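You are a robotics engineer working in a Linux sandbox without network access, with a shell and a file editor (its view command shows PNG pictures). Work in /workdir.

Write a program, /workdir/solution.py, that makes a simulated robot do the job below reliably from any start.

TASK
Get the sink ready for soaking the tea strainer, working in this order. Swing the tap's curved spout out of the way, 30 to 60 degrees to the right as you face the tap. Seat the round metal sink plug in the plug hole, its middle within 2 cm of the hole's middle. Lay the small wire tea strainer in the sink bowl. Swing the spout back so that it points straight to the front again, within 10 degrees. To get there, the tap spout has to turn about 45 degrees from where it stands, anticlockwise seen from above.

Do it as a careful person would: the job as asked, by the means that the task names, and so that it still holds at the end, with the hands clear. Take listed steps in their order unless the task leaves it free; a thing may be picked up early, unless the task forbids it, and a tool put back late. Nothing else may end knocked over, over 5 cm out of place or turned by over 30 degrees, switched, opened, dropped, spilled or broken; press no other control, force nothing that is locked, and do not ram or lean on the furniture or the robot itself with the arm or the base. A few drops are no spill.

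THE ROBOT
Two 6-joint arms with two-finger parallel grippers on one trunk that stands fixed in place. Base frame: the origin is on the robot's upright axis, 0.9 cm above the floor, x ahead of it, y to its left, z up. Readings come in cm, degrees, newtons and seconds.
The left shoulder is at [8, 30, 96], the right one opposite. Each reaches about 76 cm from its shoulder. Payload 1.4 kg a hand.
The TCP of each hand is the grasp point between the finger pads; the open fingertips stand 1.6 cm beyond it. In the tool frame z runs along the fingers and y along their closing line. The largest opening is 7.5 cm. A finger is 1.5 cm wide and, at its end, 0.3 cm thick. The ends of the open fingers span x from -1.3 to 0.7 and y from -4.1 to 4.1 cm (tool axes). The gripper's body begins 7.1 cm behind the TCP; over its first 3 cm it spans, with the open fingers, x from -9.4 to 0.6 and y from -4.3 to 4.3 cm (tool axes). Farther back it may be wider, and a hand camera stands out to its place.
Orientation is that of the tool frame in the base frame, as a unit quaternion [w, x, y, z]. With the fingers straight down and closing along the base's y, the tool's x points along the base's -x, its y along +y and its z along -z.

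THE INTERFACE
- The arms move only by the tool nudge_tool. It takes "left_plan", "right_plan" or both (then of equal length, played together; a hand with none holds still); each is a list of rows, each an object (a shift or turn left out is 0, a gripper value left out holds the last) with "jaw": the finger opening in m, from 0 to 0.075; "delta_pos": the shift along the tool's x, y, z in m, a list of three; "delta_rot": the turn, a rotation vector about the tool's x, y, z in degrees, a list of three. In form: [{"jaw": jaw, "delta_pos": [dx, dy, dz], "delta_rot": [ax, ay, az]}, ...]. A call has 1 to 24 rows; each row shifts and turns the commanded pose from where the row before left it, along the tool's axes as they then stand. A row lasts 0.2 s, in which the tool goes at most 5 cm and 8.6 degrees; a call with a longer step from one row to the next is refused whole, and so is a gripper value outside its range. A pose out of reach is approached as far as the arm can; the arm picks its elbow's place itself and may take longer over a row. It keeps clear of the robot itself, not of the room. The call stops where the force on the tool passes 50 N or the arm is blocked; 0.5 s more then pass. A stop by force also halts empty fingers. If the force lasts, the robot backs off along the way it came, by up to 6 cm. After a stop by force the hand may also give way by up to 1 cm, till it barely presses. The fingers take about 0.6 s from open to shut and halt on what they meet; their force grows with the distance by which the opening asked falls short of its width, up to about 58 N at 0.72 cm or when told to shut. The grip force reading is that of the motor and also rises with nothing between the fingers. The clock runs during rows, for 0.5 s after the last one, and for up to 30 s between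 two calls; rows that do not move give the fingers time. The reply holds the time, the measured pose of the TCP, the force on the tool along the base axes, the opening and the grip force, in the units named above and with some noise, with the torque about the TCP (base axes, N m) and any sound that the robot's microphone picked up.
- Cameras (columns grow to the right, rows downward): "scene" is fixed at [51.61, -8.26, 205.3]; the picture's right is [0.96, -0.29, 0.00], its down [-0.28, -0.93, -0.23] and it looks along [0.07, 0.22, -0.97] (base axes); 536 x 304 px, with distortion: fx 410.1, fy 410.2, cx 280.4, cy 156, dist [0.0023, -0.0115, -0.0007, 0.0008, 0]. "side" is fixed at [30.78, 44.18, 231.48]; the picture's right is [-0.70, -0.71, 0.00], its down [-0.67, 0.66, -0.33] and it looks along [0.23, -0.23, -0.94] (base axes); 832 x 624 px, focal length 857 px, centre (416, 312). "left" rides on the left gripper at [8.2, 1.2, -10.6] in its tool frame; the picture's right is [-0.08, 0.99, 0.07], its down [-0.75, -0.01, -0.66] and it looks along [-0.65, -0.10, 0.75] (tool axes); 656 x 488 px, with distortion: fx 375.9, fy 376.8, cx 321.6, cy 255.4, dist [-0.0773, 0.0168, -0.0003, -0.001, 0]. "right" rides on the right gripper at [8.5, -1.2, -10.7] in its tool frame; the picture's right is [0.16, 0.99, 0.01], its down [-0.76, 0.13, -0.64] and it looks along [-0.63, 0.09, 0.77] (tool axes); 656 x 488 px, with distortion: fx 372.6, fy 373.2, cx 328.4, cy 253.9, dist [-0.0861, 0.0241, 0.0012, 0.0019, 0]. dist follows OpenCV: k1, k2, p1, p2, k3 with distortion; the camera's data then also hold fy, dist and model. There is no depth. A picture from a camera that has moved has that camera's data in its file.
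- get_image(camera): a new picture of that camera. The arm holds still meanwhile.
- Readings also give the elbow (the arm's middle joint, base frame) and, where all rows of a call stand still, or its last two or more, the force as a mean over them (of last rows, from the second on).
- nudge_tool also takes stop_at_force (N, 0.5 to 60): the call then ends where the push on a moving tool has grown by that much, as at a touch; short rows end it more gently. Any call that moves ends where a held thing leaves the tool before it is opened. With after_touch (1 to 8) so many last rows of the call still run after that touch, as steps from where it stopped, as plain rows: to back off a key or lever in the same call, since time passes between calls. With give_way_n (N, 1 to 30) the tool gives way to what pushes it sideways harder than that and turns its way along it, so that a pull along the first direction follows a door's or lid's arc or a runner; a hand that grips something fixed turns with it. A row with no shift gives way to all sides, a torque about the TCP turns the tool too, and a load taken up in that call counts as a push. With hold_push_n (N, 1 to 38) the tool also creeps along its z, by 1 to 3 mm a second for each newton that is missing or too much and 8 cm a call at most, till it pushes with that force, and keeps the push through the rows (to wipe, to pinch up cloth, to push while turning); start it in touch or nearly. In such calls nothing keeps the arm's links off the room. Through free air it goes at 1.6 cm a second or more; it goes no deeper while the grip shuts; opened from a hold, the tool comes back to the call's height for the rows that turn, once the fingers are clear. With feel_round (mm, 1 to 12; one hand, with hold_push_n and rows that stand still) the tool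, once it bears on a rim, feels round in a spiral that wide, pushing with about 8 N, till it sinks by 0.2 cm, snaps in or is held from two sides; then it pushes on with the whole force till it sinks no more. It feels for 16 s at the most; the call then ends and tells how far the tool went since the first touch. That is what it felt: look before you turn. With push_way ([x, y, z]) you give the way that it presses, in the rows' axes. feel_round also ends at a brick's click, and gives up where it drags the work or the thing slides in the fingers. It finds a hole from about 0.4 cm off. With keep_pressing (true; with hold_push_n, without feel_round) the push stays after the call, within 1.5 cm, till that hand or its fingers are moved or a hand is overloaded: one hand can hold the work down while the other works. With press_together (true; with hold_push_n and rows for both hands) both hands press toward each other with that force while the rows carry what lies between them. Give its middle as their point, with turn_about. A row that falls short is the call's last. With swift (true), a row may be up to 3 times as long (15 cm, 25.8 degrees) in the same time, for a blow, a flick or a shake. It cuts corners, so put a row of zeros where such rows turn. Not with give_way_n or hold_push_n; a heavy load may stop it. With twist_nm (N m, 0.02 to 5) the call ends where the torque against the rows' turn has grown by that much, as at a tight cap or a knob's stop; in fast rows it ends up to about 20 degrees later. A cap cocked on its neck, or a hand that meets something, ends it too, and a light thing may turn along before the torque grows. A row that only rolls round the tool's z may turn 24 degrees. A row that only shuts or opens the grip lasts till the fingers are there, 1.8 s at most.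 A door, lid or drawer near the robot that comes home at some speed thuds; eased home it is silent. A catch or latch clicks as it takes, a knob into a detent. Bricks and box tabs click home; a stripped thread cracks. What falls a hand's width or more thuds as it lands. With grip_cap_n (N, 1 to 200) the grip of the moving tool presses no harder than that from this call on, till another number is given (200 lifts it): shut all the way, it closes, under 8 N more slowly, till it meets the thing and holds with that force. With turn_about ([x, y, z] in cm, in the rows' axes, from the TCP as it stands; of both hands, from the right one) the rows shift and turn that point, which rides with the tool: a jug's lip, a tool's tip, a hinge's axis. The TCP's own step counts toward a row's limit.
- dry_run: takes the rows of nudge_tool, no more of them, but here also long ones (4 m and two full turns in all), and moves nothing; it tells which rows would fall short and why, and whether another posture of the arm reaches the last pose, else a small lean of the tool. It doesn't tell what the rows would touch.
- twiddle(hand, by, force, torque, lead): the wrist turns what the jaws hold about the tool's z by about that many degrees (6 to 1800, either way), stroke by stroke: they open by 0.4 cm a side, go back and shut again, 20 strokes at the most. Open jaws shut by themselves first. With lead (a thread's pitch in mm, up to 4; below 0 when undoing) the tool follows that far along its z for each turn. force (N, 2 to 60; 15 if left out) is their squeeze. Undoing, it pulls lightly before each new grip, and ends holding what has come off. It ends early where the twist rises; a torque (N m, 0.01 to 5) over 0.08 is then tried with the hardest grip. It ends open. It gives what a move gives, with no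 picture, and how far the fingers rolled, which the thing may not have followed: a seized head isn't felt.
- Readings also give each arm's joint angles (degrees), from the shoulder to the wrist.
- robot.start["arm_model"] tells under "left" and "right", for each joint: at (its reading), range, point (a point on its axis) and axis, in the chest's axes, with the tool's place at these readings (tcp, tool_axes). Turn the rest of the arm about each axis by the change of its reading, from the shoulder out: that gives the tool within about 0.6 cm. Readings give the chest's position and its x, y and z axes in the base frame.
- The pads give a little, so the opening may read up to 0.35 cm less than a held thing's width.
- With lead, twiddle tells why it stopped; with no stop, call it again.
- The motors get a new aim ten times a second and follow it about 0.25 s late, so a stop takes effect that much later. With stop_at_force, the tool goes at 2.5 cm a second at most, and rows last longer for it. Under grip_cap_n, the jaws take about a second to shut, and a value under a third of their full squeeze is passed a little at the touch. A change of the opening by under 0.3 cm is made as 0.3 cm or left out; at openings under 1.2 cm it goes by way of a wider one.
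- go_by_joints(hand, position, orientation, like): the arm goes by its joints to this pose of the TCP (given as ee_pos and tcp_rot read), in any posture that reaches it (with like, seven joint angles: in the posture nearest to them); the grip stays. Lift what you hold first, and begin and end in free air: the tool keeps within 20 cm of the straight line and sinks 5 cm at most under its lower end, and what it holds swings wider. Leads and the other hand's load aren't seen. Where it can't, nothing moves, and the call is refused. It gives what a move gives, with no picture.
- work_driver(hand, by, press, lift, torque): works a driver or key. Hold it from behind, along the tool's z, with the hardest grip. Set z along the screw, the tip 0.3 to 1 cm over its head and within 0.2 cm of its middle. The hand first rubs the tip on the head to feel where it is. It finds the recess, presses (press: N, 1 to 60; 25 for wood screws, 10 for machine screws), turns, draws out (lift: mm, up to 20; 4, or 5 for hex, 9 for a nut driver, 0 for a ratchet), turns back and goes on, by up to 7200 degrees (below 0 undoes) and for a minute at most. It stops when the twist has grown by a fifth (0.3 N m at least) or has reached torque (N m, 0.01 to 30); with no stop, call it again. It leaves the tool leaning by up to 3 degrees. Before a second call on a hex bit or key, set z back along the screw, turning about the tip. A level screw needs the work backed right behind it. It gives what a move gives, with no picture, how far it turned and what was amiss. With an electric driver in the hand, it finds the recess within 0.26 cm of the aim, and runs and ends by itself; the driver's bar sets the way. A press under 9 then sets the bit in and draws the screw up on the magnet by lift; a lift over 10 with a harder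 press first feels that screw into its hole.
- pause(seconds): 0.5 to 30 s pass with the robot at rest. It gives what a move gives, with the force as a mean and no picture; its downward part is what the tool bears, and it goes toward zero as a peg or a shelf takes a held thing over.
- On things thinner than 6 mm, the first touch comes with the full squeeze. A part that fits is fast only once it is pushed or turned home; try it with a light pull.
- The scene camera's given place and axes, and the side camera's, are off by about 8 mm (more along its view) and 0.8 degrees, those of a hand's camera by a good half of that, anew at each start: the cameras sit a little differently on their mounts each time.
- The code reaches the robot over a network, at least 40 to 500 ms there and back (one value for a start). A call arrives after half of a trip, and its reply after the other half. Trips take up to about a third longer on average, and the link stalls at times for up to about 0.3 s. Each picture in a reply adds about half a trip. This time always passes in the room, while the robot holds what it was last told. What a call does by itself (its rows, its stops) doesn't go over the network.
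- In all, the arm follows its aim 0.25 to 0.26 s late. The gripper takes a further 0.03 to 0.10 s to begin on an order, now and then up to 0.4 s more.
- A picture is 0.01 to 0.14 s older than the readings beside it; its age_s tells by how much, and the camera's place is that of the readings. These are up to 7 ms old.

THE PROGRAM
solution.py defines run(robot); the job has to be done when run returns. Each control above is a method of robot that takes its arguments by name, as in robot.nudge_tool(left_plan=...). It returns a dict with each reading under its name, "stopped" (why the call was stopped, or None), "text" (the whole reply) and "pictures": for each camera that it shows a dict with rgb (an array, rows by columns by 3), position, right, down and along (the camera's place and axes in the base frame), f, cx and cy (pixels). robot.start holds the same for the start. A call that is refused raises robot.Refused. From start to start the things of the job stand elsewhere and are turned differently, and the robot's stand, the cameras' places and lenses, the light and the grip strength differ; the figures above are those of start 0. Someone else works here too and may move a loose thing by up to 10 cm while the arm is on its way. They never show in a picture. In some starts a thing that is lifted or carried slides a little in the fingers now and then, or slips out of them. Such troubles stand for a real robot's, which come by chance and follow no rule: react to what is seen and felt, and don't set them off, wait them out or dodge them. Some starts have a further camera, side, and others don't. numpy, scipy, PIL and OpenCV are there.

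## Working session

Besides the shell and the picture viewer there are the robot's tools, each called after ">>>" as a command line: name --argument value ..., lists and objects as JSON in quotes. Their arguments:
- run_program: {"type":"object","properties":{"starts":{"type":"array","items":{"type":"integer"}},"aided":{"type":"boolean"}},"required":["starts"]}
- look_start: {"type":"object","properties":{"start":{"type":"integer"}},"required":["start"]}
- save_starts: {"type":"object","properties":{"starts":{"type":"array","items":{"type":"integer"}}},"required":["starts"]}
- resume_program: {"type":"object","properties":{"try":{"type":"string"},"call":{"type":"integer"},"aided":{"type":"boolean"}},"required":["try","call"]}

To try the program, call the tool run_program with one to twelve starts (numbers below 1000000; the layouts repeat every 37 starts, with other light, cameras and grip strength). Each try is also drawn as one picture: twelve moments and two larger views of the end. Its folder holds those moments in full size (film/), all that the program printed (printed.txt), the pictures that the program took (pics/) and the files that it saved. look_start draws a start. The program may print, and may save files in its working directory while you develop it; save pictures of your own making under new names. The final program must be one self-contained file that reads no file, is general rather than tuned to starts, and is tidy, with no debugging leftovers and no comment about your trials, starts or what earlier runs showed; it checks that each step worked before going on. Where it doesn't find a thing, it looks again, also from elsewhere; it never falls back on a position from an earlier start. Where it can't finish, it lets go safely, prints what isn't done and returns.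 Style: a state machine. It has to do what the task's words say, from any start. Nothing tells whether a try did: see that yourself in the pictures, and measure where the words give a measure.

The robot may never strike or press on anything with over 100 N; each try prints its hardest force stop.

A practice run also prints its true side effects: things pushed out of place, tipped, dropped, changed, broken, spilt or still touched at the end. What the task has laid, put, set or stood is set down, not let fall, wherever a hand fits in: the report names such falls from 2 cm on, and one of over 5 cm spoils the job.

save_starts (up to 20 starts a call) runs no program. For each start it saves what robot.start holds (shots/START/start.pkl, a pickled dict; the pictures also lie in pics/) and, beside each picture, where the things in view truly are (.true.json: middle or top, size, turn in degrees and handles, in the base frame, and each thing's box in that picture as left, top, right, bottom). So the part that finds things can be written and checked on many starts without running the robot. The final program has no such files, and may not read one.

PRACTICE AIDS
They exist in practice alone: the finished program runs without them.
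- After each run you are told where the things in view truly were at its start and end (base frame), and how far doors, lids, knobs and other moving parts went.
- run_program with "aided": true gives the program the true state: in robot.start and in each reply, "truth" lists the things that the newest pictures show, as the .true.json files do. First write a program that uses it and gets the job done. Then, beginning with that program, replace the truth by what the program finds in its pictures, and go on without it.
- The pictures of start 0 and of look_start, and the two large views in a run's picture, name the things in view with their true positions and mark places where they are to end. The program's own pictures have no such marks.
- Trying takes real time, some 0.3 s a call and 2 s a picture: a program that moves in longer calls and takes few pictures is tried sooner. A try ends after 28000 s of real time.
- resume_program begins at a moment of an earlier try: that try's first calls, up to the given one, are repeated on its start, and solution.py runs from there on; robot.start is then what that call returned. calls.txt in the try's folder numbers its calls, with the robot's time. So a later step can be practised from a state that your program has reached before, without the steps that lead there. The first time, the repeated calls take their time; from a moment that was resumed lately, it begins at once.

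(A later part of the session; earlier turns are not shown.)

```bash
cd /workdir && wc -l src/*.py && cat build.sh edit.py
```

```text
  183 src/a_geom.py
  189 src/b_view.py
  100 src/c_room.py
  373 src/d_arm.py
  116 src/e_find.py
  136 src/f_things.py
  222 src/g_plan.py
  344 src/h_job.py
   23 src/x1.py
   32 src/x2.py
   23 src/x3.py
   13 src/x4.py
   25 src/x5.py
   34 src/x6.py
    4 src/x_blind.py
   30 src/x_common.py
   79 src/x_dev.py
   16 src/x_drop.py
    3 src/x_noside.py
   11 src/x_resume.py
 1956 total
#!/bin/sh
# build.sh [extra dev files]: no argument = the clean program
cd /workdir; cat src/[a-w]_*.py > solution.py
for f in "$@"; do cat src/$f.py >> solution.py; done
python -c "import solution"
def sub(f,*pairs):
    s=open('/workdir/src/'+f).read()
    for a,b in zip(pairs[::2],pairs[1::2]):
        assert s.count(a)==1,(f,a,s.count(a)); s=s.replace(a,b)
    open('/workdir/src/'+f,'w').write(s)
```

```bash
cd /workdir && cat src/h_job.py
```

```text
# ---------------------------------------------------------------- the job

class State(Enum):
    FIND_SINK = auto()
    SWING_AWAY = auto()
    FIND_PLUG = auto()
    DRAG_PLUG = auto()
    TAKE_PLUG = auto()
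    SEAT_PLUG = auto()
    FIND_STRAINER = auto()
    DRAG_STRAINER = auto()
    TAKE_STRAINER = auto()
    LAY_STRAINER = auto()
    CHECK_PLUG = auto()
    SWING_BACK = auto()
    DONE = auto()
    GIVE_UP = auto()


STEPS = ("swinging the spout away", "seating the plug", "laying the strainer in the bowl", "swinging the spout back")
AFTER_SETBACK = {State.DRAG_PLUG: State.FIND_PLUG, State.TAKE_PLUG: State.FIND_PLUG,
                 State.DRAG_STRAINER: State.FIND_STRAINER, State.TAKE_STRAINER: State.FIND_STRAINER}
MOST_VISITS = 10
SINK_MARKS = np.r_[rounded_box((0, 0), (18, 22), 5, COUNTER, 10), grid((-2, 14), (-15, 0, 15), [0])]
TAP_MARKS = np.r_[grid([18], (-20, 0, 20), [COUNTER]), grid([10], (-25, 25), [COUNTER])]
FLOOR_SPOTS = grid((-14, -7, 0, 7, 14), (-18, -9, 0, 9, 18), [0])
COUNTER_SPOTS = np.r_[grid((-19, -5, 9), (-27, -38, -50), [COUNTER + 2]), circle(7, COUNTER + 2, 12, (-3, -38, 0))]


class Job:
    def __init__(self, robot):
        self.robot, self.world = robot, World()
        self.arms = [Arm(robot, side, self.world) for side in ("left", "right")]
        self.plug, self.strainer = Plug(self.world), Strainer(self.world)
        self.arm, self.oriented = None, set()
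        self.held = None
        self.green, self.bottle_score = np.zeros(len(COUNTER_CELLS)), 0.45
        self.visits, self.steps_done = Counter(), 0

    def run(self):
        state = State.FIND_SINK
        while state not in (State.DONE, State.GIVE_UP):
            self.visits[state] += 1
            if self.visits[state] > MOST_VISITS:
                state = State.GIVE_UP
            else:
                state = self.attempt(getattr(self, state.name.lower())) or AFTER_SETBACK.get(state, state)
        if self.arm:
            self.attempt(self.let_go)
            self.attempt(self.arm.park)
        print("Done." if state is State.DONE else "Not done: " + "; ".join(STEPS[self.steps_done:]) + ".")

    def attempt(self, action):
        try:
            return action()
        except (Setback, self.robot.Refused) as setback:
            print(f"Setback in {action.__name__}: {setback}")
            return None

    # ------------------------------------------------------------ states

    def find_sink(self):
        views = [self.fixed_view(camera) for camera in ("scene", "side") if camera in self.robot.start["pictures"]]
        if self.visits[State.FIND_SINK] > 2:
            views += [arm.look_out() for arm in self.arms]
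        fits = []
        for view in views:
            sink, score = find_sink(view)
            if score > 0.66:
                fits.append(sink)
                view.frame = inverse(sink) @ view.frame
                self.note_green(Edges(view), 1.0)
        if not fits:
            raise Setback("the sink is not to be seen")
        self.world.sink = between(fits[0], fits[-1], [0.5])[0]
        self.world.loose["trunk"] = placed_spheres(inverse(self.world.sink), grid([0], [0], (90, 105, 120), [14]))
        self.world.loose["bottle"] = grid((15, 22), np.arange(-60, -39, 5), COUNTER + np.arange(3, 20, 5), [4])
        return State.SWING_AWAY

    def swing_away(self):
        if not 35 <= self.measure_spout() <= 55:
            self.swing((45, 41, 38))
            return State.SWING_AWAY
        self.steps_done = 1
        return State.FIND_PLUG

    def find_plug(self):
        seated = self.plug_within(1.0 + 0.07 * self.visits[State.SEAT_PLUG])
        if not seated or (not self.plug.set_by_hand and self.visits[State.TAKE_PLUG] < 5):
            return State.TAKE_PLUG
        self.steps_done = 2
        return State.FIND_STRAINER

    def drag_plug(self):
        self.drag(self.plug)
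        return State.FIND_PLUG

    def take_plug(self):
        return State.SEAT_PLUG if self.take(self.plug) else State.DRAG_PLUG

    def seat_plug(self):
        self.plug.set_by_hand = self.set_down(self.plug)
        return State.FIND_PLUG

    def find_strainer(self):
        areas = (COUNTER_SPOTS, FLOOR_SPOTS)
        self.locate(self.strainer, *(reversed(areas) if self.strainer.in_bowl() else areas))
        if not self.strainer.in_bowl() or (not self.strainer.set_by_hand and self.visits[State.TAKE_STRAINER] < 5):
            return State.TAKE_STRAINER
        self.steps_done = 3
        return State.CHECK_PLUG

    def drag_strainer(self):
        self.drag(self.strainer)
        return State.FIND_STRAINER

    def take_strainer(self):
        return State.LAY_STRAINER if self.take(self.strainer) else State.DRAG_STRAINER

    def lay_strainer(self):
        self.strainer.set_by_hand = self.set_down(self.strainer)
        return State.FIND_STRAINER

    def check_plug(self):
        if self.plug_within(1.7):
            return State.SWING_BACK
        self.steps_done = 1
        return State.TAKE_PLUG

    def swing_back(self):
        if abs(self.measure_spout()) <= 6:
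            return State.DONE
        self.swing((1,))
        return State.SWING_BACK

    # ------------------------------------------------------------ the arms

    def other(self, arm):
        return self.arms[arm is self.arms[0]]

    def nearest(self, point):
        return min(self.arms, key=lambda arm: np.linalg.norm((arm.foot - point)[:2]) - 8 * (arm is self.arm))

    def use(self, arm):
        """Frees the hands, gets the other arm out of the way, and has this one learn where it stands."""
        self.let_go()
        other = self.other(arm)
        if arm is not self.arm:
            arm.note_place()
            if other is self.arm or box_distance(other.tool[:3, 3], (0, -15), (-FRONT, 45)) < 0:
                other.park()
            other.note_place()
            self.arm = arm
        if arm.side not in self.oriented:
            if arm.inspect(SINK_MARKS, 45, -Z)[1] < 0.7:
                arm.shun_viewpoint()
                raise Setback(f"the {arm.side} hand does not see the sink")
            self.oriented.add(arm.side)
        if other.side not in self.oriented:
            other.learn_sink_from(arm)
        return arm

    def let_go(self):
        """Lowers what the hand may hold onto the surface beneath, and takes the fingers off it."""
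        arm = self.arm
        if arm and arm.way_out:
            if arm.holds():
                load = placed_spheres(arm.tool, arm.load)
                arm.settle(shifted(arm.tool, -(load[:, 2] - load[:, 3] - level_under(load)).min() * Z))
            arm.release()

    # ------------------------------------------------------------ looking

    def fixed_view(self, camera):
        return View(self.robot.get_image(camera=camera)["pictures"][camera])

    def note_green(self, edges, weight):
        self.green += weight * green_cells(edges)
        self.world.loose["sponge and brush"] = np.insert(COUNTER_CELLS[self.green > 0] - 0.7 * Z, 3, 1.8, axis=1)

    def measure_spout(self):
        line = spout_line(self.world.spout)
        arm = self.use(self.nearest(line[-1]))
        way = 3 * turn(Z, 0.5 * self.world.spout) @ X - 1.5 * Z
        angle, score = find_spout(arm.inspect(np.r_[line[12::3], TAP_MARKS], 34, way)[0])
        if score < 0.13:
            arm.shun_viewpoint()
            raise Setback("the spout is not to be seen")
        self.world.spout = angle
        return np.degrees(angle)

    def look_down(self, points, distance, steepness):
        """Takes a picture of some points from above, and notes what stands about on the counter."""
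        edges, _ = self.use(self.nearest(points.mean(0))).inspect(points, distance, -steepness * Z)
        if level_under(points.mean(0)) and edges.view.frame[2, 3] > COUNTER + 15:
            self.note_green(edges, 0.4)
            bottle, score = find_bottle(edges)
            if score > self.bottle_score:
                self.bottle_score = score
                self.world.loose["bottle"] = grid([bottle[0]], [bottle[1]], COUNTER + np.arange(2, 19, 2), [3.8])
        return edges

    def sweep(self, thing, spots):
        """Looks over an area from one viewpoint after another, and yields frames at which the thing may be."""
        unseen = spots
        for _ in range(3):
            edges = self.look_down(unseen, 33, 6)
            self.arm.shun_viewpoint()
            eye = edges.view.frame[:3, 3]
            seen = ((sample(edges.open, edges.view.project(unseen)) > 0.5) & in_sight(unseen, eye)
                    & (unit(eye - unseen)[:, 2] > 0.6))
            unseen = spots if seen.all() else unseen[~seen]
            frame, score = likeliest(thing.scan(edges, spots.mean(0)))
            if score > thing.worth_a_look:
                yield frame

    def locate(self, thing, *areas):
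        """Looks closely where the thing was last, then at each guess from a search of the areas, till it shows."""
        known = [] if thing.frame is None else [thing.frame]
        for guess in chain(known, *[self.sweep(thing, spots) for spots in areas]):
            points = carry(guess, thing.spheres[:, :3])
            edges = self.look_down(np.r_[points, circle(6, 0, 6, points.mean(0))], 25, 3)
            fits = [(frame, score + 0.1 * (score > 0 and gap(frame, guess)[0] < 2.5))
                    for frame, score in thing.scan(edges, guess[:3, 3])]
            frame, score = likeliest(fits)
            if score > 0.5:
                thing.put(frame)
                return
            self.arm.shun_viewpoint()
        raise Setback(f"the {thing.name} is not to be seen")

    def plug_within(self, limit):
        """Whether the plug lies that near the hole's middle. A near miss is measured again against the whole sink."""
        self.locate(self.plug, FLOOR_SPOTS)
        if limit < self.plug.off_hole() < 3:
            frame = self.plug.refit(self.look_down(SINK_MARKS, 40, 3))
            if frame is not None:
                self.plug.put(frame)
        return self.plug.off_hole() <= limit

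    # ------------------------------------------------------------ handling

    def swing(self, targets):
        """Leads the spout by its mouth to the first of the angles (degrees) that an arm reaches well."""
        start = self.world.spout
        plans = [(plan_swing(arm, start, np.radians(target))[0] + 0.3 * abs(target - targets[0]), arm, target)
                 for target in targets for arm in self.arms]
        _, arm, target = min(plans, key=lambda plan: plan[0] - 0.5 * (plan[1] is self.arm))
        cost, tools = plan_swing(self.use(arm), start, np.radians(target))
        if cost == np.inf:
            raise Setback(f"the {arm.side} arm does not reach the spout")
        arm.jaw = WIDE
        arm.approach(tools[0], WAY_TO_SPOUT)
        tools = tools @ pose(pos=-arm.grasp(tools[0], 20))
        if not 1.2 < arm.opening < 3.5:
            raise Setback("the fingers missed the spout")
        try:
            arm.glide(*tools[1:], pace=1.3)
            arm.settle(tools[-1], 1.3)
        finally:
            self.world.spout = bearing(TAP - arm.tool[:3, 3])
        arm.release()

    def confirm(self, thing, edges):
        """The thing's frame in a picture from close by. If it doesn't show, that is a setback, once for each place."""
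        frame = thing.refit(edges)
        if frame is None and (thing.missed_at is None or gap(thing.missed_at, thing.frame)[0] > 1.5):
            thing.missed_at = thing.frame
            raise Setback(f"the {thing.name} does not show where it was")
        return thing.frame if frame is None else frame

    def hover(self, thing, tool):
        """Stops short of a tool pose and measures once more where the thing lies."""
        points = carry(thing.frame, thing.spheres[:, :3])
        self.arm.travel(self.arm.viewpoint_near(backed(tool, *2 * WAY_IN), points, thing.frame[:3, 2]))
        thing.put(self.confirm(thing, self.arm.look()[0]))

    def grasp(self, thing, tool, force):
        self.arm.approach(tool, WAY_IN)
        self.confirm(thing, self.arm.glance())
        thing.failed_tools.append(tool)
        return self.arm.grasp(tool, force)

    def drag(self, thing):
        """Draws a thing that lies too far off for a proper grip nearer with the fingertips."""
        arm = self.use(min(self.arms, key=lambda each: (thing.plan_drag(each)[0], each is not self.arm)))
        arm.jaw = thing.drag_jaw
        cost, way = thing.plan_drag(arm)
        if cost < np.inf:
            self.hover(thing, way[0])
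            cost, way = thing.plan_drag(arm)
        if cost == np.inf:
            raise Setback(f"no arm reaches the {thing.name}")
        self.grasp(thing, way[0], 15)
        arm.glide(*shifted(np.array(way[1:]), (arm.tool - way[0])[:3, 3]), pace=0.7, push=thing.drag_push)
        thing.put(shifted(thing.frame, (way[-1] - way[0])[:3, 3]))
        arm.release()

    def take(self, thing):
        """Grips a thing with the arm that does it best; tells whether any arm reaches it."""
        plans = [(*thing.plan_grip(arm, thing.places(self.other(arm))), arm) for arm in self.arms]
        cost, choice, arm = min(plans, key=lambda plan: plan[0] - (plan[2] is self.arm))
        if cost == np.inf:
            return False
        grips = thing.grips()
        self.use(arm).jaw = grips.jaws[choice]
        self.hover(thing, grips.tools[choice])
        grips, choice = thing.grips(), thing.adjust_grip(arm, choice)
        self.held = shifted(grips.held[choice], self.grasp(thing, grips.tools[choice], 30))
        if arm.opening < 0.1 or abs(arm.opening - grips.widths[choice]) > 0.9:
            raise Setback(f"the fingers missed the {thing.name}")
        thing.failed_tools.pop()
        del self.world.loose[thing.name]
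        arm.load = placed_spheres(self.held, thing.spheres)
        return True

    def set_down(self, thing):
        """Carries the held thing to its place, presses it lightly down and lets go; tells whether it was still held."""
        arm = self.arm
        if not arm.holds():
            frame = arm.tool @ self.held
            thing.put(shifted(frame, (level_under(frame[:3, 3]) + 1 - frame[2, 3]) * Z))
            arm.release()
            return False
        cost, place = thing.plan_place(arm, self.held, thing.places(self.other(arm)))
        if cost == np.inf:
            self.let_go()
            return False
        arm.glide(shifted(arm.tool, 2.5 * Z))
        arm.travel(arm.postures(shifted(place, 2.5 * Z))[0], pace=2.0, margin=2.0)
        arm.look()
        arm.settle(shifted(place, 1.2 * Z))
        arm.settle(place)
        arm.glide(arm.tool, push=thing.seat_push)
        kept = arm.holds()
        thing.put(arm.tool @ self.held)
        arm.release()
        return kept


def run(robot):
    Job(robot).run()
```

```bash
cd /workdir && cat src/f_things.py src/g_plan.py
```

```text
# ---------------------------------------------------------------- finding the spout, the plug and the strainer

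def likeliest(fits):
    return max(fits, key=lambda fit: fit[1])


def find_spout(edges):
    """The spout's angle and its score: the streaks of the chrome run along the tube and end at its sides."""
    weights = {0.2: 0.15, 0.6: 0.15, SPOUT_RADIUS: 0.7, 1.7: -0.2, 2.1: -0.2}
    eye, angles, scores = edges.view.frame[:3, 3], np.radians(np.arange(-6, 75, 0.5)), []
    for angle in angles:
        line = spout_line(angle)[16:]
        scores.append(sum(weight * edges.match(strokes(*tube_sides(line, radius, eye)), np.eye(4), 1)[0]
                          for radius, weight in weights.items()))
    return angles[np.argmax(scores)], max(scores)


def plug_outline():
    """The plug's edge, stem and knob as seen from its own +x."""
    near, far = (-1.45, 1.45), (np.pi - 1.45, np.pi + 1.45)
    return strokes(circle(PLUG_RADIUS, 0.33, 64), circle(0.5, 0.76, 8, span=near),
                   circle(0.91, 1.95, 16, span=near), circle(0.82, 2.5, 16, span=far))


def find_plug(edges, near=(0, 0), within=30):
    """The plug's frame, in the middle of its underside on the bowl's floor, and its score."""
    eye, outline = edges.view.frame[:3, 3], plug_outline()
    drain = strokes(*[circle(radius, height, 48, HOLE) for radius, height in DRAIN_RINGS])
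    drain_seen = ndimage.median_filter(edges.response(*edges.trace(drain, np.eye(4)), 1), 9).clip(0, 0.5)
    knob = np.r_[circle(0.4, 1.2, 6), circle(0.8, 2.2, 10)]
    disc = np.r_[circle(1.5, 0.7, 10, span=(-2, 2)), circle(2.2, 0.6, 14, span=(-2.2, 2.2))]

    def facing(points):
        return pose(turn(Z, np.arctan2(eye[1] - points[..., 1], eye[0] - points[..., 0])), points)

    def clues(frames, soft=0):
        """The chrome knob sparkles, the disc is smooth, and no ring of the drain may show through it."""
        covered = np.linalg.norm(frames[:, None, :2, 3] - drain[:, :2], axis=2) < PLUG_RADIUS - 0.2
        return (0.7 * (edges.speckle_at(knob, frames) - 0.5) - np.maximum(edges.speckle_at(disc, frames) - 0.43, 0)
                - covered @ drain_seen / 80)

    spots = grid(np.arange(-15, 15.1, 0.25), np.arange(-19.5, 19.6, 0.25), [0])
    spots = spots[in_sight(spots, eye) & (np.linalg.norm(spots[:, :2] - near[:2], axis=1) < within)]
    fits = [(None, 0.0)]
    if len(spots):
        frames = facing(spots)
        for spot in spots[best_apart(spots, edges.match(outline[::2], frames, 1.5) + clues(frames), 1.0, 6)]:
            shift, score = edges.search(outline, lambda by: facing(spot + by @ (X, Y)), (0.6, 0.6), softs=(2.5, 1.5, 1),
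                                        bonus=clues, width=3)
            fits.append((pose(pos=spot + shift @ (X, Y)), score))
    return likeliest(fits)


def strainer_wire():
    """The handle's wire. The strainer's frame has its origin in the middle of the rim's top, the handle along -x."""
    side = np.r_[np.linspace((-3.6, 0.92, -0.1), (-5.3, 0.58, -0.1), 5)[:-1],
                 np.linspace((-5.3, 0.58, -0.1), (-13.4, 0.78, -0.2), 22)]
    return np.r_[side, circle(0.78, -0.2, 8, (-13.4, 0, 0), (0.5 * np.pi, 1.5 * np.pi)), side[::-1] * (1, -1, 1)]


def strainer_rim():
    return strokes(circle(3.55, 0, 60), circle(3.16, 0, 52))


def openness(edges, frames):
    """1 where the strainer's rim shows as a wide ring, 0 where it is seen edge on and any line would fit it."""
    sight = unit(edges.view.frame[:3, 3] - frames[..., :3, 3])
    return np.clip((np.abs((sight * frames[..., :3, 2]).sum(-1)) - 0.15) / 0.25, 0, 1)


def strainer_score(edges, rim, handle, frames, soft=0):
    parts = np.array([edges.match(rim, frames, soft), edges.match(handle, frames, soft)])
    return 0.75 * parts.min(0) + 0.25 * parts.max(0)


def find_strainer(edges, level, lying):
    """The strainer's frame on the counter or on the bowl's floor, and its score."""
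    spots = grid(np.arange(-30, 26, 0.35), np.arange(-64, 20, 0.35), [level])
    spots = spots[(level_under(spots) == level) & (room_distance(spots + 3.5 * Z) > 2.5)]
    cups = spots + lying[:3, 3]
    spots = spots[in_sight(cups, edges.view.frame[:3, 3]) & (sample(edges.open, edges.view.project(cups)) > 0.5)]
    if not len(spots):
        return None, 0.0
    rim, handle, scores, guesses = strokes(circle(3.37, 0, 32)), strokes(strainer_wire())[::2], [], []
    for yaw in np.arange(10) * np.pi / 5:
        frames = level_pose(*spots.T, yaw) @ lying
        scores.append(edges.match(rim, frames, 1.5) * openness(edges, frames))
    for spot in spots[best_apart(spots, np.max(scores, 0), 0.8, 30)]:
        trials = grid((-0.25, 0, 0.25), (-0.25, 0, 0.25), [0], np.radians(np.arange(0, 360, 2.5))) + (*spot, 0)
        frames = level_pose(*trials.T) @ lying
        fitting = room_distance(frames[:, :3] @ (*STRAINER_FEET[0], 1)) > -1.5
        scores = strainer_score(edges, rim, handle, frames, 1.5) * openness(edges, frames) * fitting
        guesses += [(*trials[k], scores[k]) for k in best_apart(trials, scores, (9, 9, 9, 0.3), 3)]
    guesses = np.array(guesses)
    chosen = guesses[best_apart(guesses[:, :4], guesses[:, 4], (1.5, 1.5, 1.5, 0.15), 6), :4]
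    rolled = abs(lying[2, 1])
    spread = (0.4, 0.4, 0.25, 0.04 + 0.1 * rolled, 0.02, 0.06)
    fits = [fit_strainer(edges, level_pose(*guess) @ lying, spread) for guess in chosen]
    return likeliest([(frame, score * openness(edges, frame) - 0.12 * rolled) for frame, score in fits])


def fit_strainer(edges, rough, spread, width=5):
    """Refines a rough frame of the strainer. Its wire shows at least two pixels wide."""
    eye = carry(inverse(rough), edges.view.frame[:3, 3])
    thickness = np.hypot(0.08, 0.8 * np.linalg.norm(eye + 8 * X) / edges.view.focal[0])
    rim, handle = strainer_rim(), strokes(*tube_sides(strainer_wire(), thickness, eye))
    values, _ = edges.search(np.r_[rim, handle], lambda six: rough @ small_pose(six), spread,
                             softs=(2.5, 1.5, 1, 0.7), width=width)
    frame = rough @ small_pose(values)
    return frame, strainer_score(edges, rim, handle, frame)[0]


COUNTER_CELLS = grid(np.arange(-30, 12, 1.5), np.arange(-72, -28, 1.5), [COUNTER + 2.4])


def green_cells(edges):
    """For each cell of the counter: 1 where it shows green like the sponge and the brush, -1 where not, 0 unseen."""
    pixels = edges.view.project(COUNTER_CELLS)
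    seen = sample(edges.open, pixels) > 0.99
    if seen.sum() < 200:
        return np.zeros(len(seen))
    green = sample(np.log(blur(np.float32(edges.view.rgb), 1.5) + 10), pixels) @ (-1, 1, 0)
    return seen * np.where(green - np.median(green[seen]) > 0.25, 1, -1)


def find_bottle(edges):
    """Where the washing-up liquid stands on the counter, and its score."""
    eye = edges.view.frame[:3, 3]
    heights = np.arange(0.5, 18, 0.4)
    side = np.c_[0 * heights, np.interp(heights, (12, 14, 17, 18), (3.2, 2.7, 1.55, 1.45)), heights]
    outline = strokes(side, side * (1, -1, 1), *[circle(3.2, up, 12, span=(-1.1, 1.1)) for up in (0.1, 4.3, 10.2)])
    spots = grid(np.arange(-5, 28, 0.4), np.arange(-66, -30, 0.4), [COUNTER])
    scores = edges.match(outline[::2], level_pose(*spots.T, bearing(eye - spots)), 1.5)
    return spots[scores.argmax()], scores.max()


# ---------------------------------------------------------------- choosing grips and places

WAY_IN = np.array([1.1, 2.3])
WAY_TO_SPOUT = np.array([3.6, 0.0])


@dataclass
class Grips:
    """Ways to take a thing: tool poses, the thing's frame in the shut hand, its width there, openings and costs."""

    tools: np.ndarray
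    held: np.ndarray
    widths: np.ndarray
    jaws: np.ndarray
    costs: np.ndarray


def unlikeness(tools, tool):
    return (((tools - tool) * (3, 3, 3, 0.4)) ** 2).sum((1, 2))


class Thing:
    """A loose thing of the job: where it was last seen, and what went wrong with it so far."""

    name, spheres, worth_a_look = "", None, 0.0
    drag_jaw, drag_push, seat_push = 0.0, 0.0, 0.0

    def __init__(self, world):
        self.world, self.frame, self.set_by_hand = world, None, False
        self.missed_at, self.failed_tools = None, []

    def put(self, frame):
        self.frame = frame
        self.world.loose[self.name] = placed_spheres(frame, self.spheres)

    def plan_place(self, arm, held, places):
        """The cost and the tool pose of the best of the places for the thing when it is held so."""
        tools = places[0] @ inverse(held)
        costs = places[1] + arm.strain(tools, self.ignored)
        best = np.argsort(costs)[:100]
        costs = costs[best] + 0.5 * arm.strain(backed(tools[best], *WAY_IN), self.ignored)
        return costs.min(), tools[best[costs.argmin()]]

    def plan_grip(self, arm, places):
        """The cost and the index of the best grip from which the thing can also be put down."""
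        grips = self.grips()
        tips = (grips.tools @ grid([0], (-2.4, 2.4), (-1, 1.2), [1]).T)[:, :3].transpose(0, 2, 1)
        crowding = np.maximum(1.5 - self.world.loose_distance(tips, self.ignored).min(1), 0)
        costs = (grips.costs + 2 * crowding ** 2 + self.distrust(grips.tools) + arm.strain(grips.tools, self.ignored)
                 + 0.5 * arm.strain(backed(grips.tools, *WAY_IN * (2, 1)), self.ignored))
        best = (np.inf, None)
        for k in best_apart(grips.held[:, :3].reshape(-1, 12), -costs, np.tile((0.15, 0.15, 0.15, 2.5), 3), 40):
            if costs[k] < best[0]:
                cost = costs[k] + self.plan_place(arm, grips.held[k], places)[0]
                best = (cost, k) if cost < best[0] else best
        return best

    def adjust_grip(self, arm, choice):
        """The index of the best grip close to a chosen one, once the thing and the hand have been seen anew."""
        grips = self.grips()
        changes = unlikeness(grips.tools, grips.tools[choice])
        near = np.argsort(changes)[:30]
        return near[np.argmin(4 * changes[near] + grips.costs[near] + arm.strain(grips.tools[near], self.ignored))]

    def plan_drag(self, arm):
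        """The cost and the tool poses of the best way to draw the thing within reach with the fingertips."""
        way, costs = self.drags(unit((arm.foot - self.frame[:3, 3]) * (1, 1, 0)))
        costs += self.distrust(way[0])
        for tools in (backed(way[0], *WAY_IN * (2, 1)), way[0], way[-1]):
            costs += arm.strain(tools, self.ignored, self.drag_jaw, slack=0.6)
        return costs.min(), [tools[costs.argmin()] for tools in way]

    def distrust(self, tools):
        return sum(4 * np.exp(-unlikeness(tools, failed)) for failed in self.failed_tools)

    @property
    def ignored(self):
        return self.name, "left", "right"


class Plug(Thing):
    name, spheres, worth_a_look = "plug", PLUG_SPHERES, 0.46
    drag_jaw, drag_push, seat_push = 3.1, 0.0, 8.0

    def off_hole(self):
        return np.linalg.norm(self.frame[:2, 3] - HOLE[:2])

    def scan(self, edges, about):
        """The likeliest frames in a picture, with their scores, on the surface round a point."""
        return [find_plug(edges), find_plug(edges, about, 2)]

    def refit(self, edges):
        frame, score = find_plug(edges, self.frame[:3, 3], 2)
        return frame if score > 0.4 else None

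    def drags(self, toward):
        """Pinches of the knob, rolled to keep the camera off the floor, that shove it sideways and then pull."""
        options = grid(np.arange(-30, 31, 3), np.arange(50, 69), np.arange(-60, 61, 5), (0.7, 0.95, 1.15, 1.35))
        (yaw, pitch, roll), short = np.radians(options[:, :3].T), options[:, 3:]
        rots = attitude(bearing(-toward) + yaw, pitch) @ turn(Z, roll)
        first = backed(pose(rots, self.frame[:3, 3] + PLUG_KNOB), short, 0)
        sideways = unit(rots[:, :, 1] * (1, 1, 0) * (rots[:, :, 1] @ toward)[:, None])
        way = [first, pitched(shifted(first, 2 * sideways + 0.2 * Z), toward, 0.07),
               pitched(shifted(first, (HOLE - self.frame[:3, 3]) / 2), toward, 0.2)]
        return way, 30 * rots[:, 2, 1] ** 2 + 8 * short[:, 0] ** 2

    def grips(self):
        yaw, pitch, lean = np.radians(grid(np.arange(-180, 180, 6), np.arange(-12, 61, 4), np.arange(-30, 31, 10))).T
        tools = backed(pose(attitude(yaw, pitch, lean), self.frame[:3, 3] + PLUG_KNOB), 0.5, 0)
        held = inverse(tools) @ pose(turn(Z, yaw), self.frame[:3, 3])
        costs = 2 * (np.arccos(np.cos(pitch) * np.cos(lean)) - 0.2) ** 2 + 50 * tools[:, 2, 1] ** 2
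        return Grips(tools, held, np.full(len(tools), 2.0), 4.5 - 1.5 * np.abs(tools[:, 2, 1]), costs)

    def places(self, other):
        """Frames in which the plug may be set on the hole, and their costs."""
        yaw, tilt = np.radians(grid(np.arange(-180, 180, 6), (-4, 0, 4))).T
        return pose(turn(Z, yaw) @ turn(Y, tilt), HOLE + np.outer(np.abs(tilt), 2 * Z)), 1000 * tilt ** 2


class Strainer(Thing):
    name, spheres, worth_a_look = "strainer", STRAINER_SPHERES, 0.37
    drag_jaw, drag_push, seat_push = 0.0, 4.0, 3.0

    def in_bowl(self):
        return self.frame is not None and self.frame[2, 3] < COUNTER / 2

    def laid_at(self, x, y, z, yaw):
        """Its frames at these spots, both upright and lying the way it does now."""
        lyings = LYINGS[sorted({0, np.argmax(LYINGS[:, 2, :3] @ self.frame[2, :3])})]
        return (level_pose(x, y, z, yaw)[:, None] @ lyings).reshape(-1, 4, 4)

    def scan(self, edges, about):
        return [find_strainer(edges, level_under(about), lying) for lying in LYINGS]

    def refit(self, edges):
        frame, _ = fit_strainer(edges, self.frame, (0.5, 0.5, 0.3, 0.02, 0.01, 0.02))
        return frame if edges.match(strainer_rim(), frame)[0] > 0.35 else None

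    def drags(self, toward):
        """Pulls with the shut fingertips down in the cup."""
        yaw, pitch, roll = np.radians(grid(np.arange(-20, 21, 5), np.arange(30, 71, 2), np.arange(-80, 81, 10))).T
        rots = attitude(bearing(-toward) + yaw, pitch) @ turn(Z, roll)
        first = pose(rots, self.frame[:3, 3] + 0.5 * toward - 1.8 * Z - rots @ (0.3, 0, 1.5))
        return [first, shifted(first, 7 * toward)], 4 * pitch ** 2 + roll ** 2

    def grips(self):
        return Grips(*map(np.concatenate, zip(self.handle_grips(), self.rim_grips())))

    def handle_grips(self):
        """Grips across the handle. In a skew one the closing fingers turn the strainer square to themselves."""
        options = grid((-6, -8), (0, 180), np.arange(-20, 21, 10), np.arange(-10, 56, 5))
        along, (way, skew, pitch) = options[:, 0], np.radians(options[:, 1:].T)
        points = carry(self.frame, np.outer(along, X))
        points[:, 2] = np.maximum(points[:, 2], level_under(points) + 1.6 * np.cos(pitch) + 0.5 * np.sin(pitch) - 0.2)
        square = bearing(self.frame[:3, 0]) + way
        held = inverse(pose(attitude(square, pitch), points)) @ self.frame
        costs = 2 * (pitch - 0.2) ** 2 + 8 * skew ** 2 + 0.1 * way - 0.1 * along
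        widths = np.full(len(way), 1.78 * abs(self.frame[2, 2]))
        return pose(attitude(square + skew, pitch), points), held, widths, widths + 2.5, costs

    def rim_grips(self):
        """Pinches of the cup's rim, away from the handle; the fingers may slope inward with the cup's wall."""
        options = grid(np.arange(-120, 121, 10), (-90, 90), np.arange(0, 66, 5), (0, 12, 24))
        around, side, pitch, slope = np.radians(options.T)
        points = carry(UPRIGHT, 3.2 * turn(Z, around) @ X) - np.outer(0.5 * np.sin(pitch), Z)
        wall = turn(Z, around + side) @ turn(X, np.sign(side) * slope)
        tools = self.frame @ inverse(UPRIGHT) @ pose(wall @ attitude(0, pitch), points)
        too_low = np.maximum(level_under(self.frame[:3, 3]) + 2.5 - tools[:, 2, 3], 0)
        costs = 2 * (pitch - 0.2) ** 2 + 3 + np.cos(around) + 10 * (slope - 0.1) ** 2 + 20 * too_low
        return tools, inverse(tools) @ self.frame, np.full(len(side), 0.5), np.full(len(side), 3.2), costs

    def places(self, other):
        return [np.concatenate(part) for part in zip(self.bowl_places(), self.relay_places(other))]

    def footprints(self, frames):
        return self.spheres[:, :3] @ frames[:, :3, :3].transpose(0, 2, 1) + frames[:, None, :3, 3]

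    def bowl_places(self):
        """New frames in which it may be laid on the bowl's floor, clear of the walls and the plug, and their costs."""
        x, y, yaw = grid(np.arange(-12, 13, 2), np.arange(-16, 17, 2), np.radians(np.arange(-180, 180, 10))).T
        frames = self.laid_at(x, y, 0, yaw)
        points = self.footprints(frames)
        free = np.minimum(-box_distance(points, (0, 0), (17, 21.5), 4), box_distance(points, HOLE[:2], (4, 4), 4))
        free = (free - self.spheres[:, 3]).min(1)
        away = np.linalg.norm((frames - self.frame) @ (-5, 0, 0, 1), axis=1)
        costs = 0.5 * np.maximum(3.5 - free, 0) ** 2 + np.maximum(9 - away, 0)
        frames, costs = frames[free > 1.2], costs[free > 1.2]
        frames = (frames[:, None] @ pose(turn(Y, np.radians([-10, -5, 0, 8, 16])))).reshape(-1, 4, 4)
        frames[:, 2, 3] = -(frames[:, 2, :3] @ STRAINER_FEET.T).min(1)
        return frames, (costs[:, None] + (5, 1, 0, 1, 5)).ravel()

    def relay_places(self, other):
        """Frames on the counter from which the other arm can take it on, and their costs."""
        x, y, yaw = grid(np.arange(-26, 8, 3), np.arange(-44, -8, 3), np.radians(np.arange(-180, 180, 15))).T
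        frames = self.laid_at(x, y, COUNTER, yaw)
        points = self.footprints(frames)
        on_top = np.minimum(box_distance(points, (0, 0), (19, 23.5), 5), points[..., 0] - FRONT - 2).min(1) > 1.5
        frames = frames[on_top & (self.world.loose_distance(points, self.ignored).min(1) > 3.5)]
        handles, heading = frames[:, :3, 3] - 6 * frames[:, :3, 0], bearing(frames[:, :3, 0])
        costs = np.min([other.strain(pose(attitude(heading + way, pitch), handles), self.ignored) + 0.3 * way + pitch
                        for way in (0, np.pi) for pitch in (0.35, 0.55, 0.75)], 0)
        usable = (costs < 6) & (not self.in_bowl())
        return frames[usable], costs[usable] + 8


def plan_swing(arm, first, last):
    """The cost and the tool poses of the best way to lead the spout by its mouth from one angle to another."""
    options = grid(np.radians(np.arange(-80, 81, 5)), np.radians(np.arange(50, 126, 5)), (1, 0.5, 0), (0.7, -0.3))
    yaw, pitch, follow, depth = options.T
    ignored = ("spout", "left", "right")

    def tools(angle):
        mouth = spout_line(angle)[-1] + 2.7 * Z
        return backed(pose(attitude(yaw + follow * angle, pitch), mouth), -depth[:, None], 0)

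    costs = (pitch - np.pi / 2) ** 2 + 1.5 * (1 - follow) + 3 * (0.7 - depth)
    for angle in (first, last):
        costs += (0.8 * (yaw - (1 - follow) * angle) ** 2 + arm.strain(tools(angle), ignored)
                  + arm.strain(backed(tools(angle), *2 * WAY_TO_SPOUT), ignored))
    return costs.min(), [tools(angle)[costs.argmin()] for angle in np.linspace(first, last, 10)]
```

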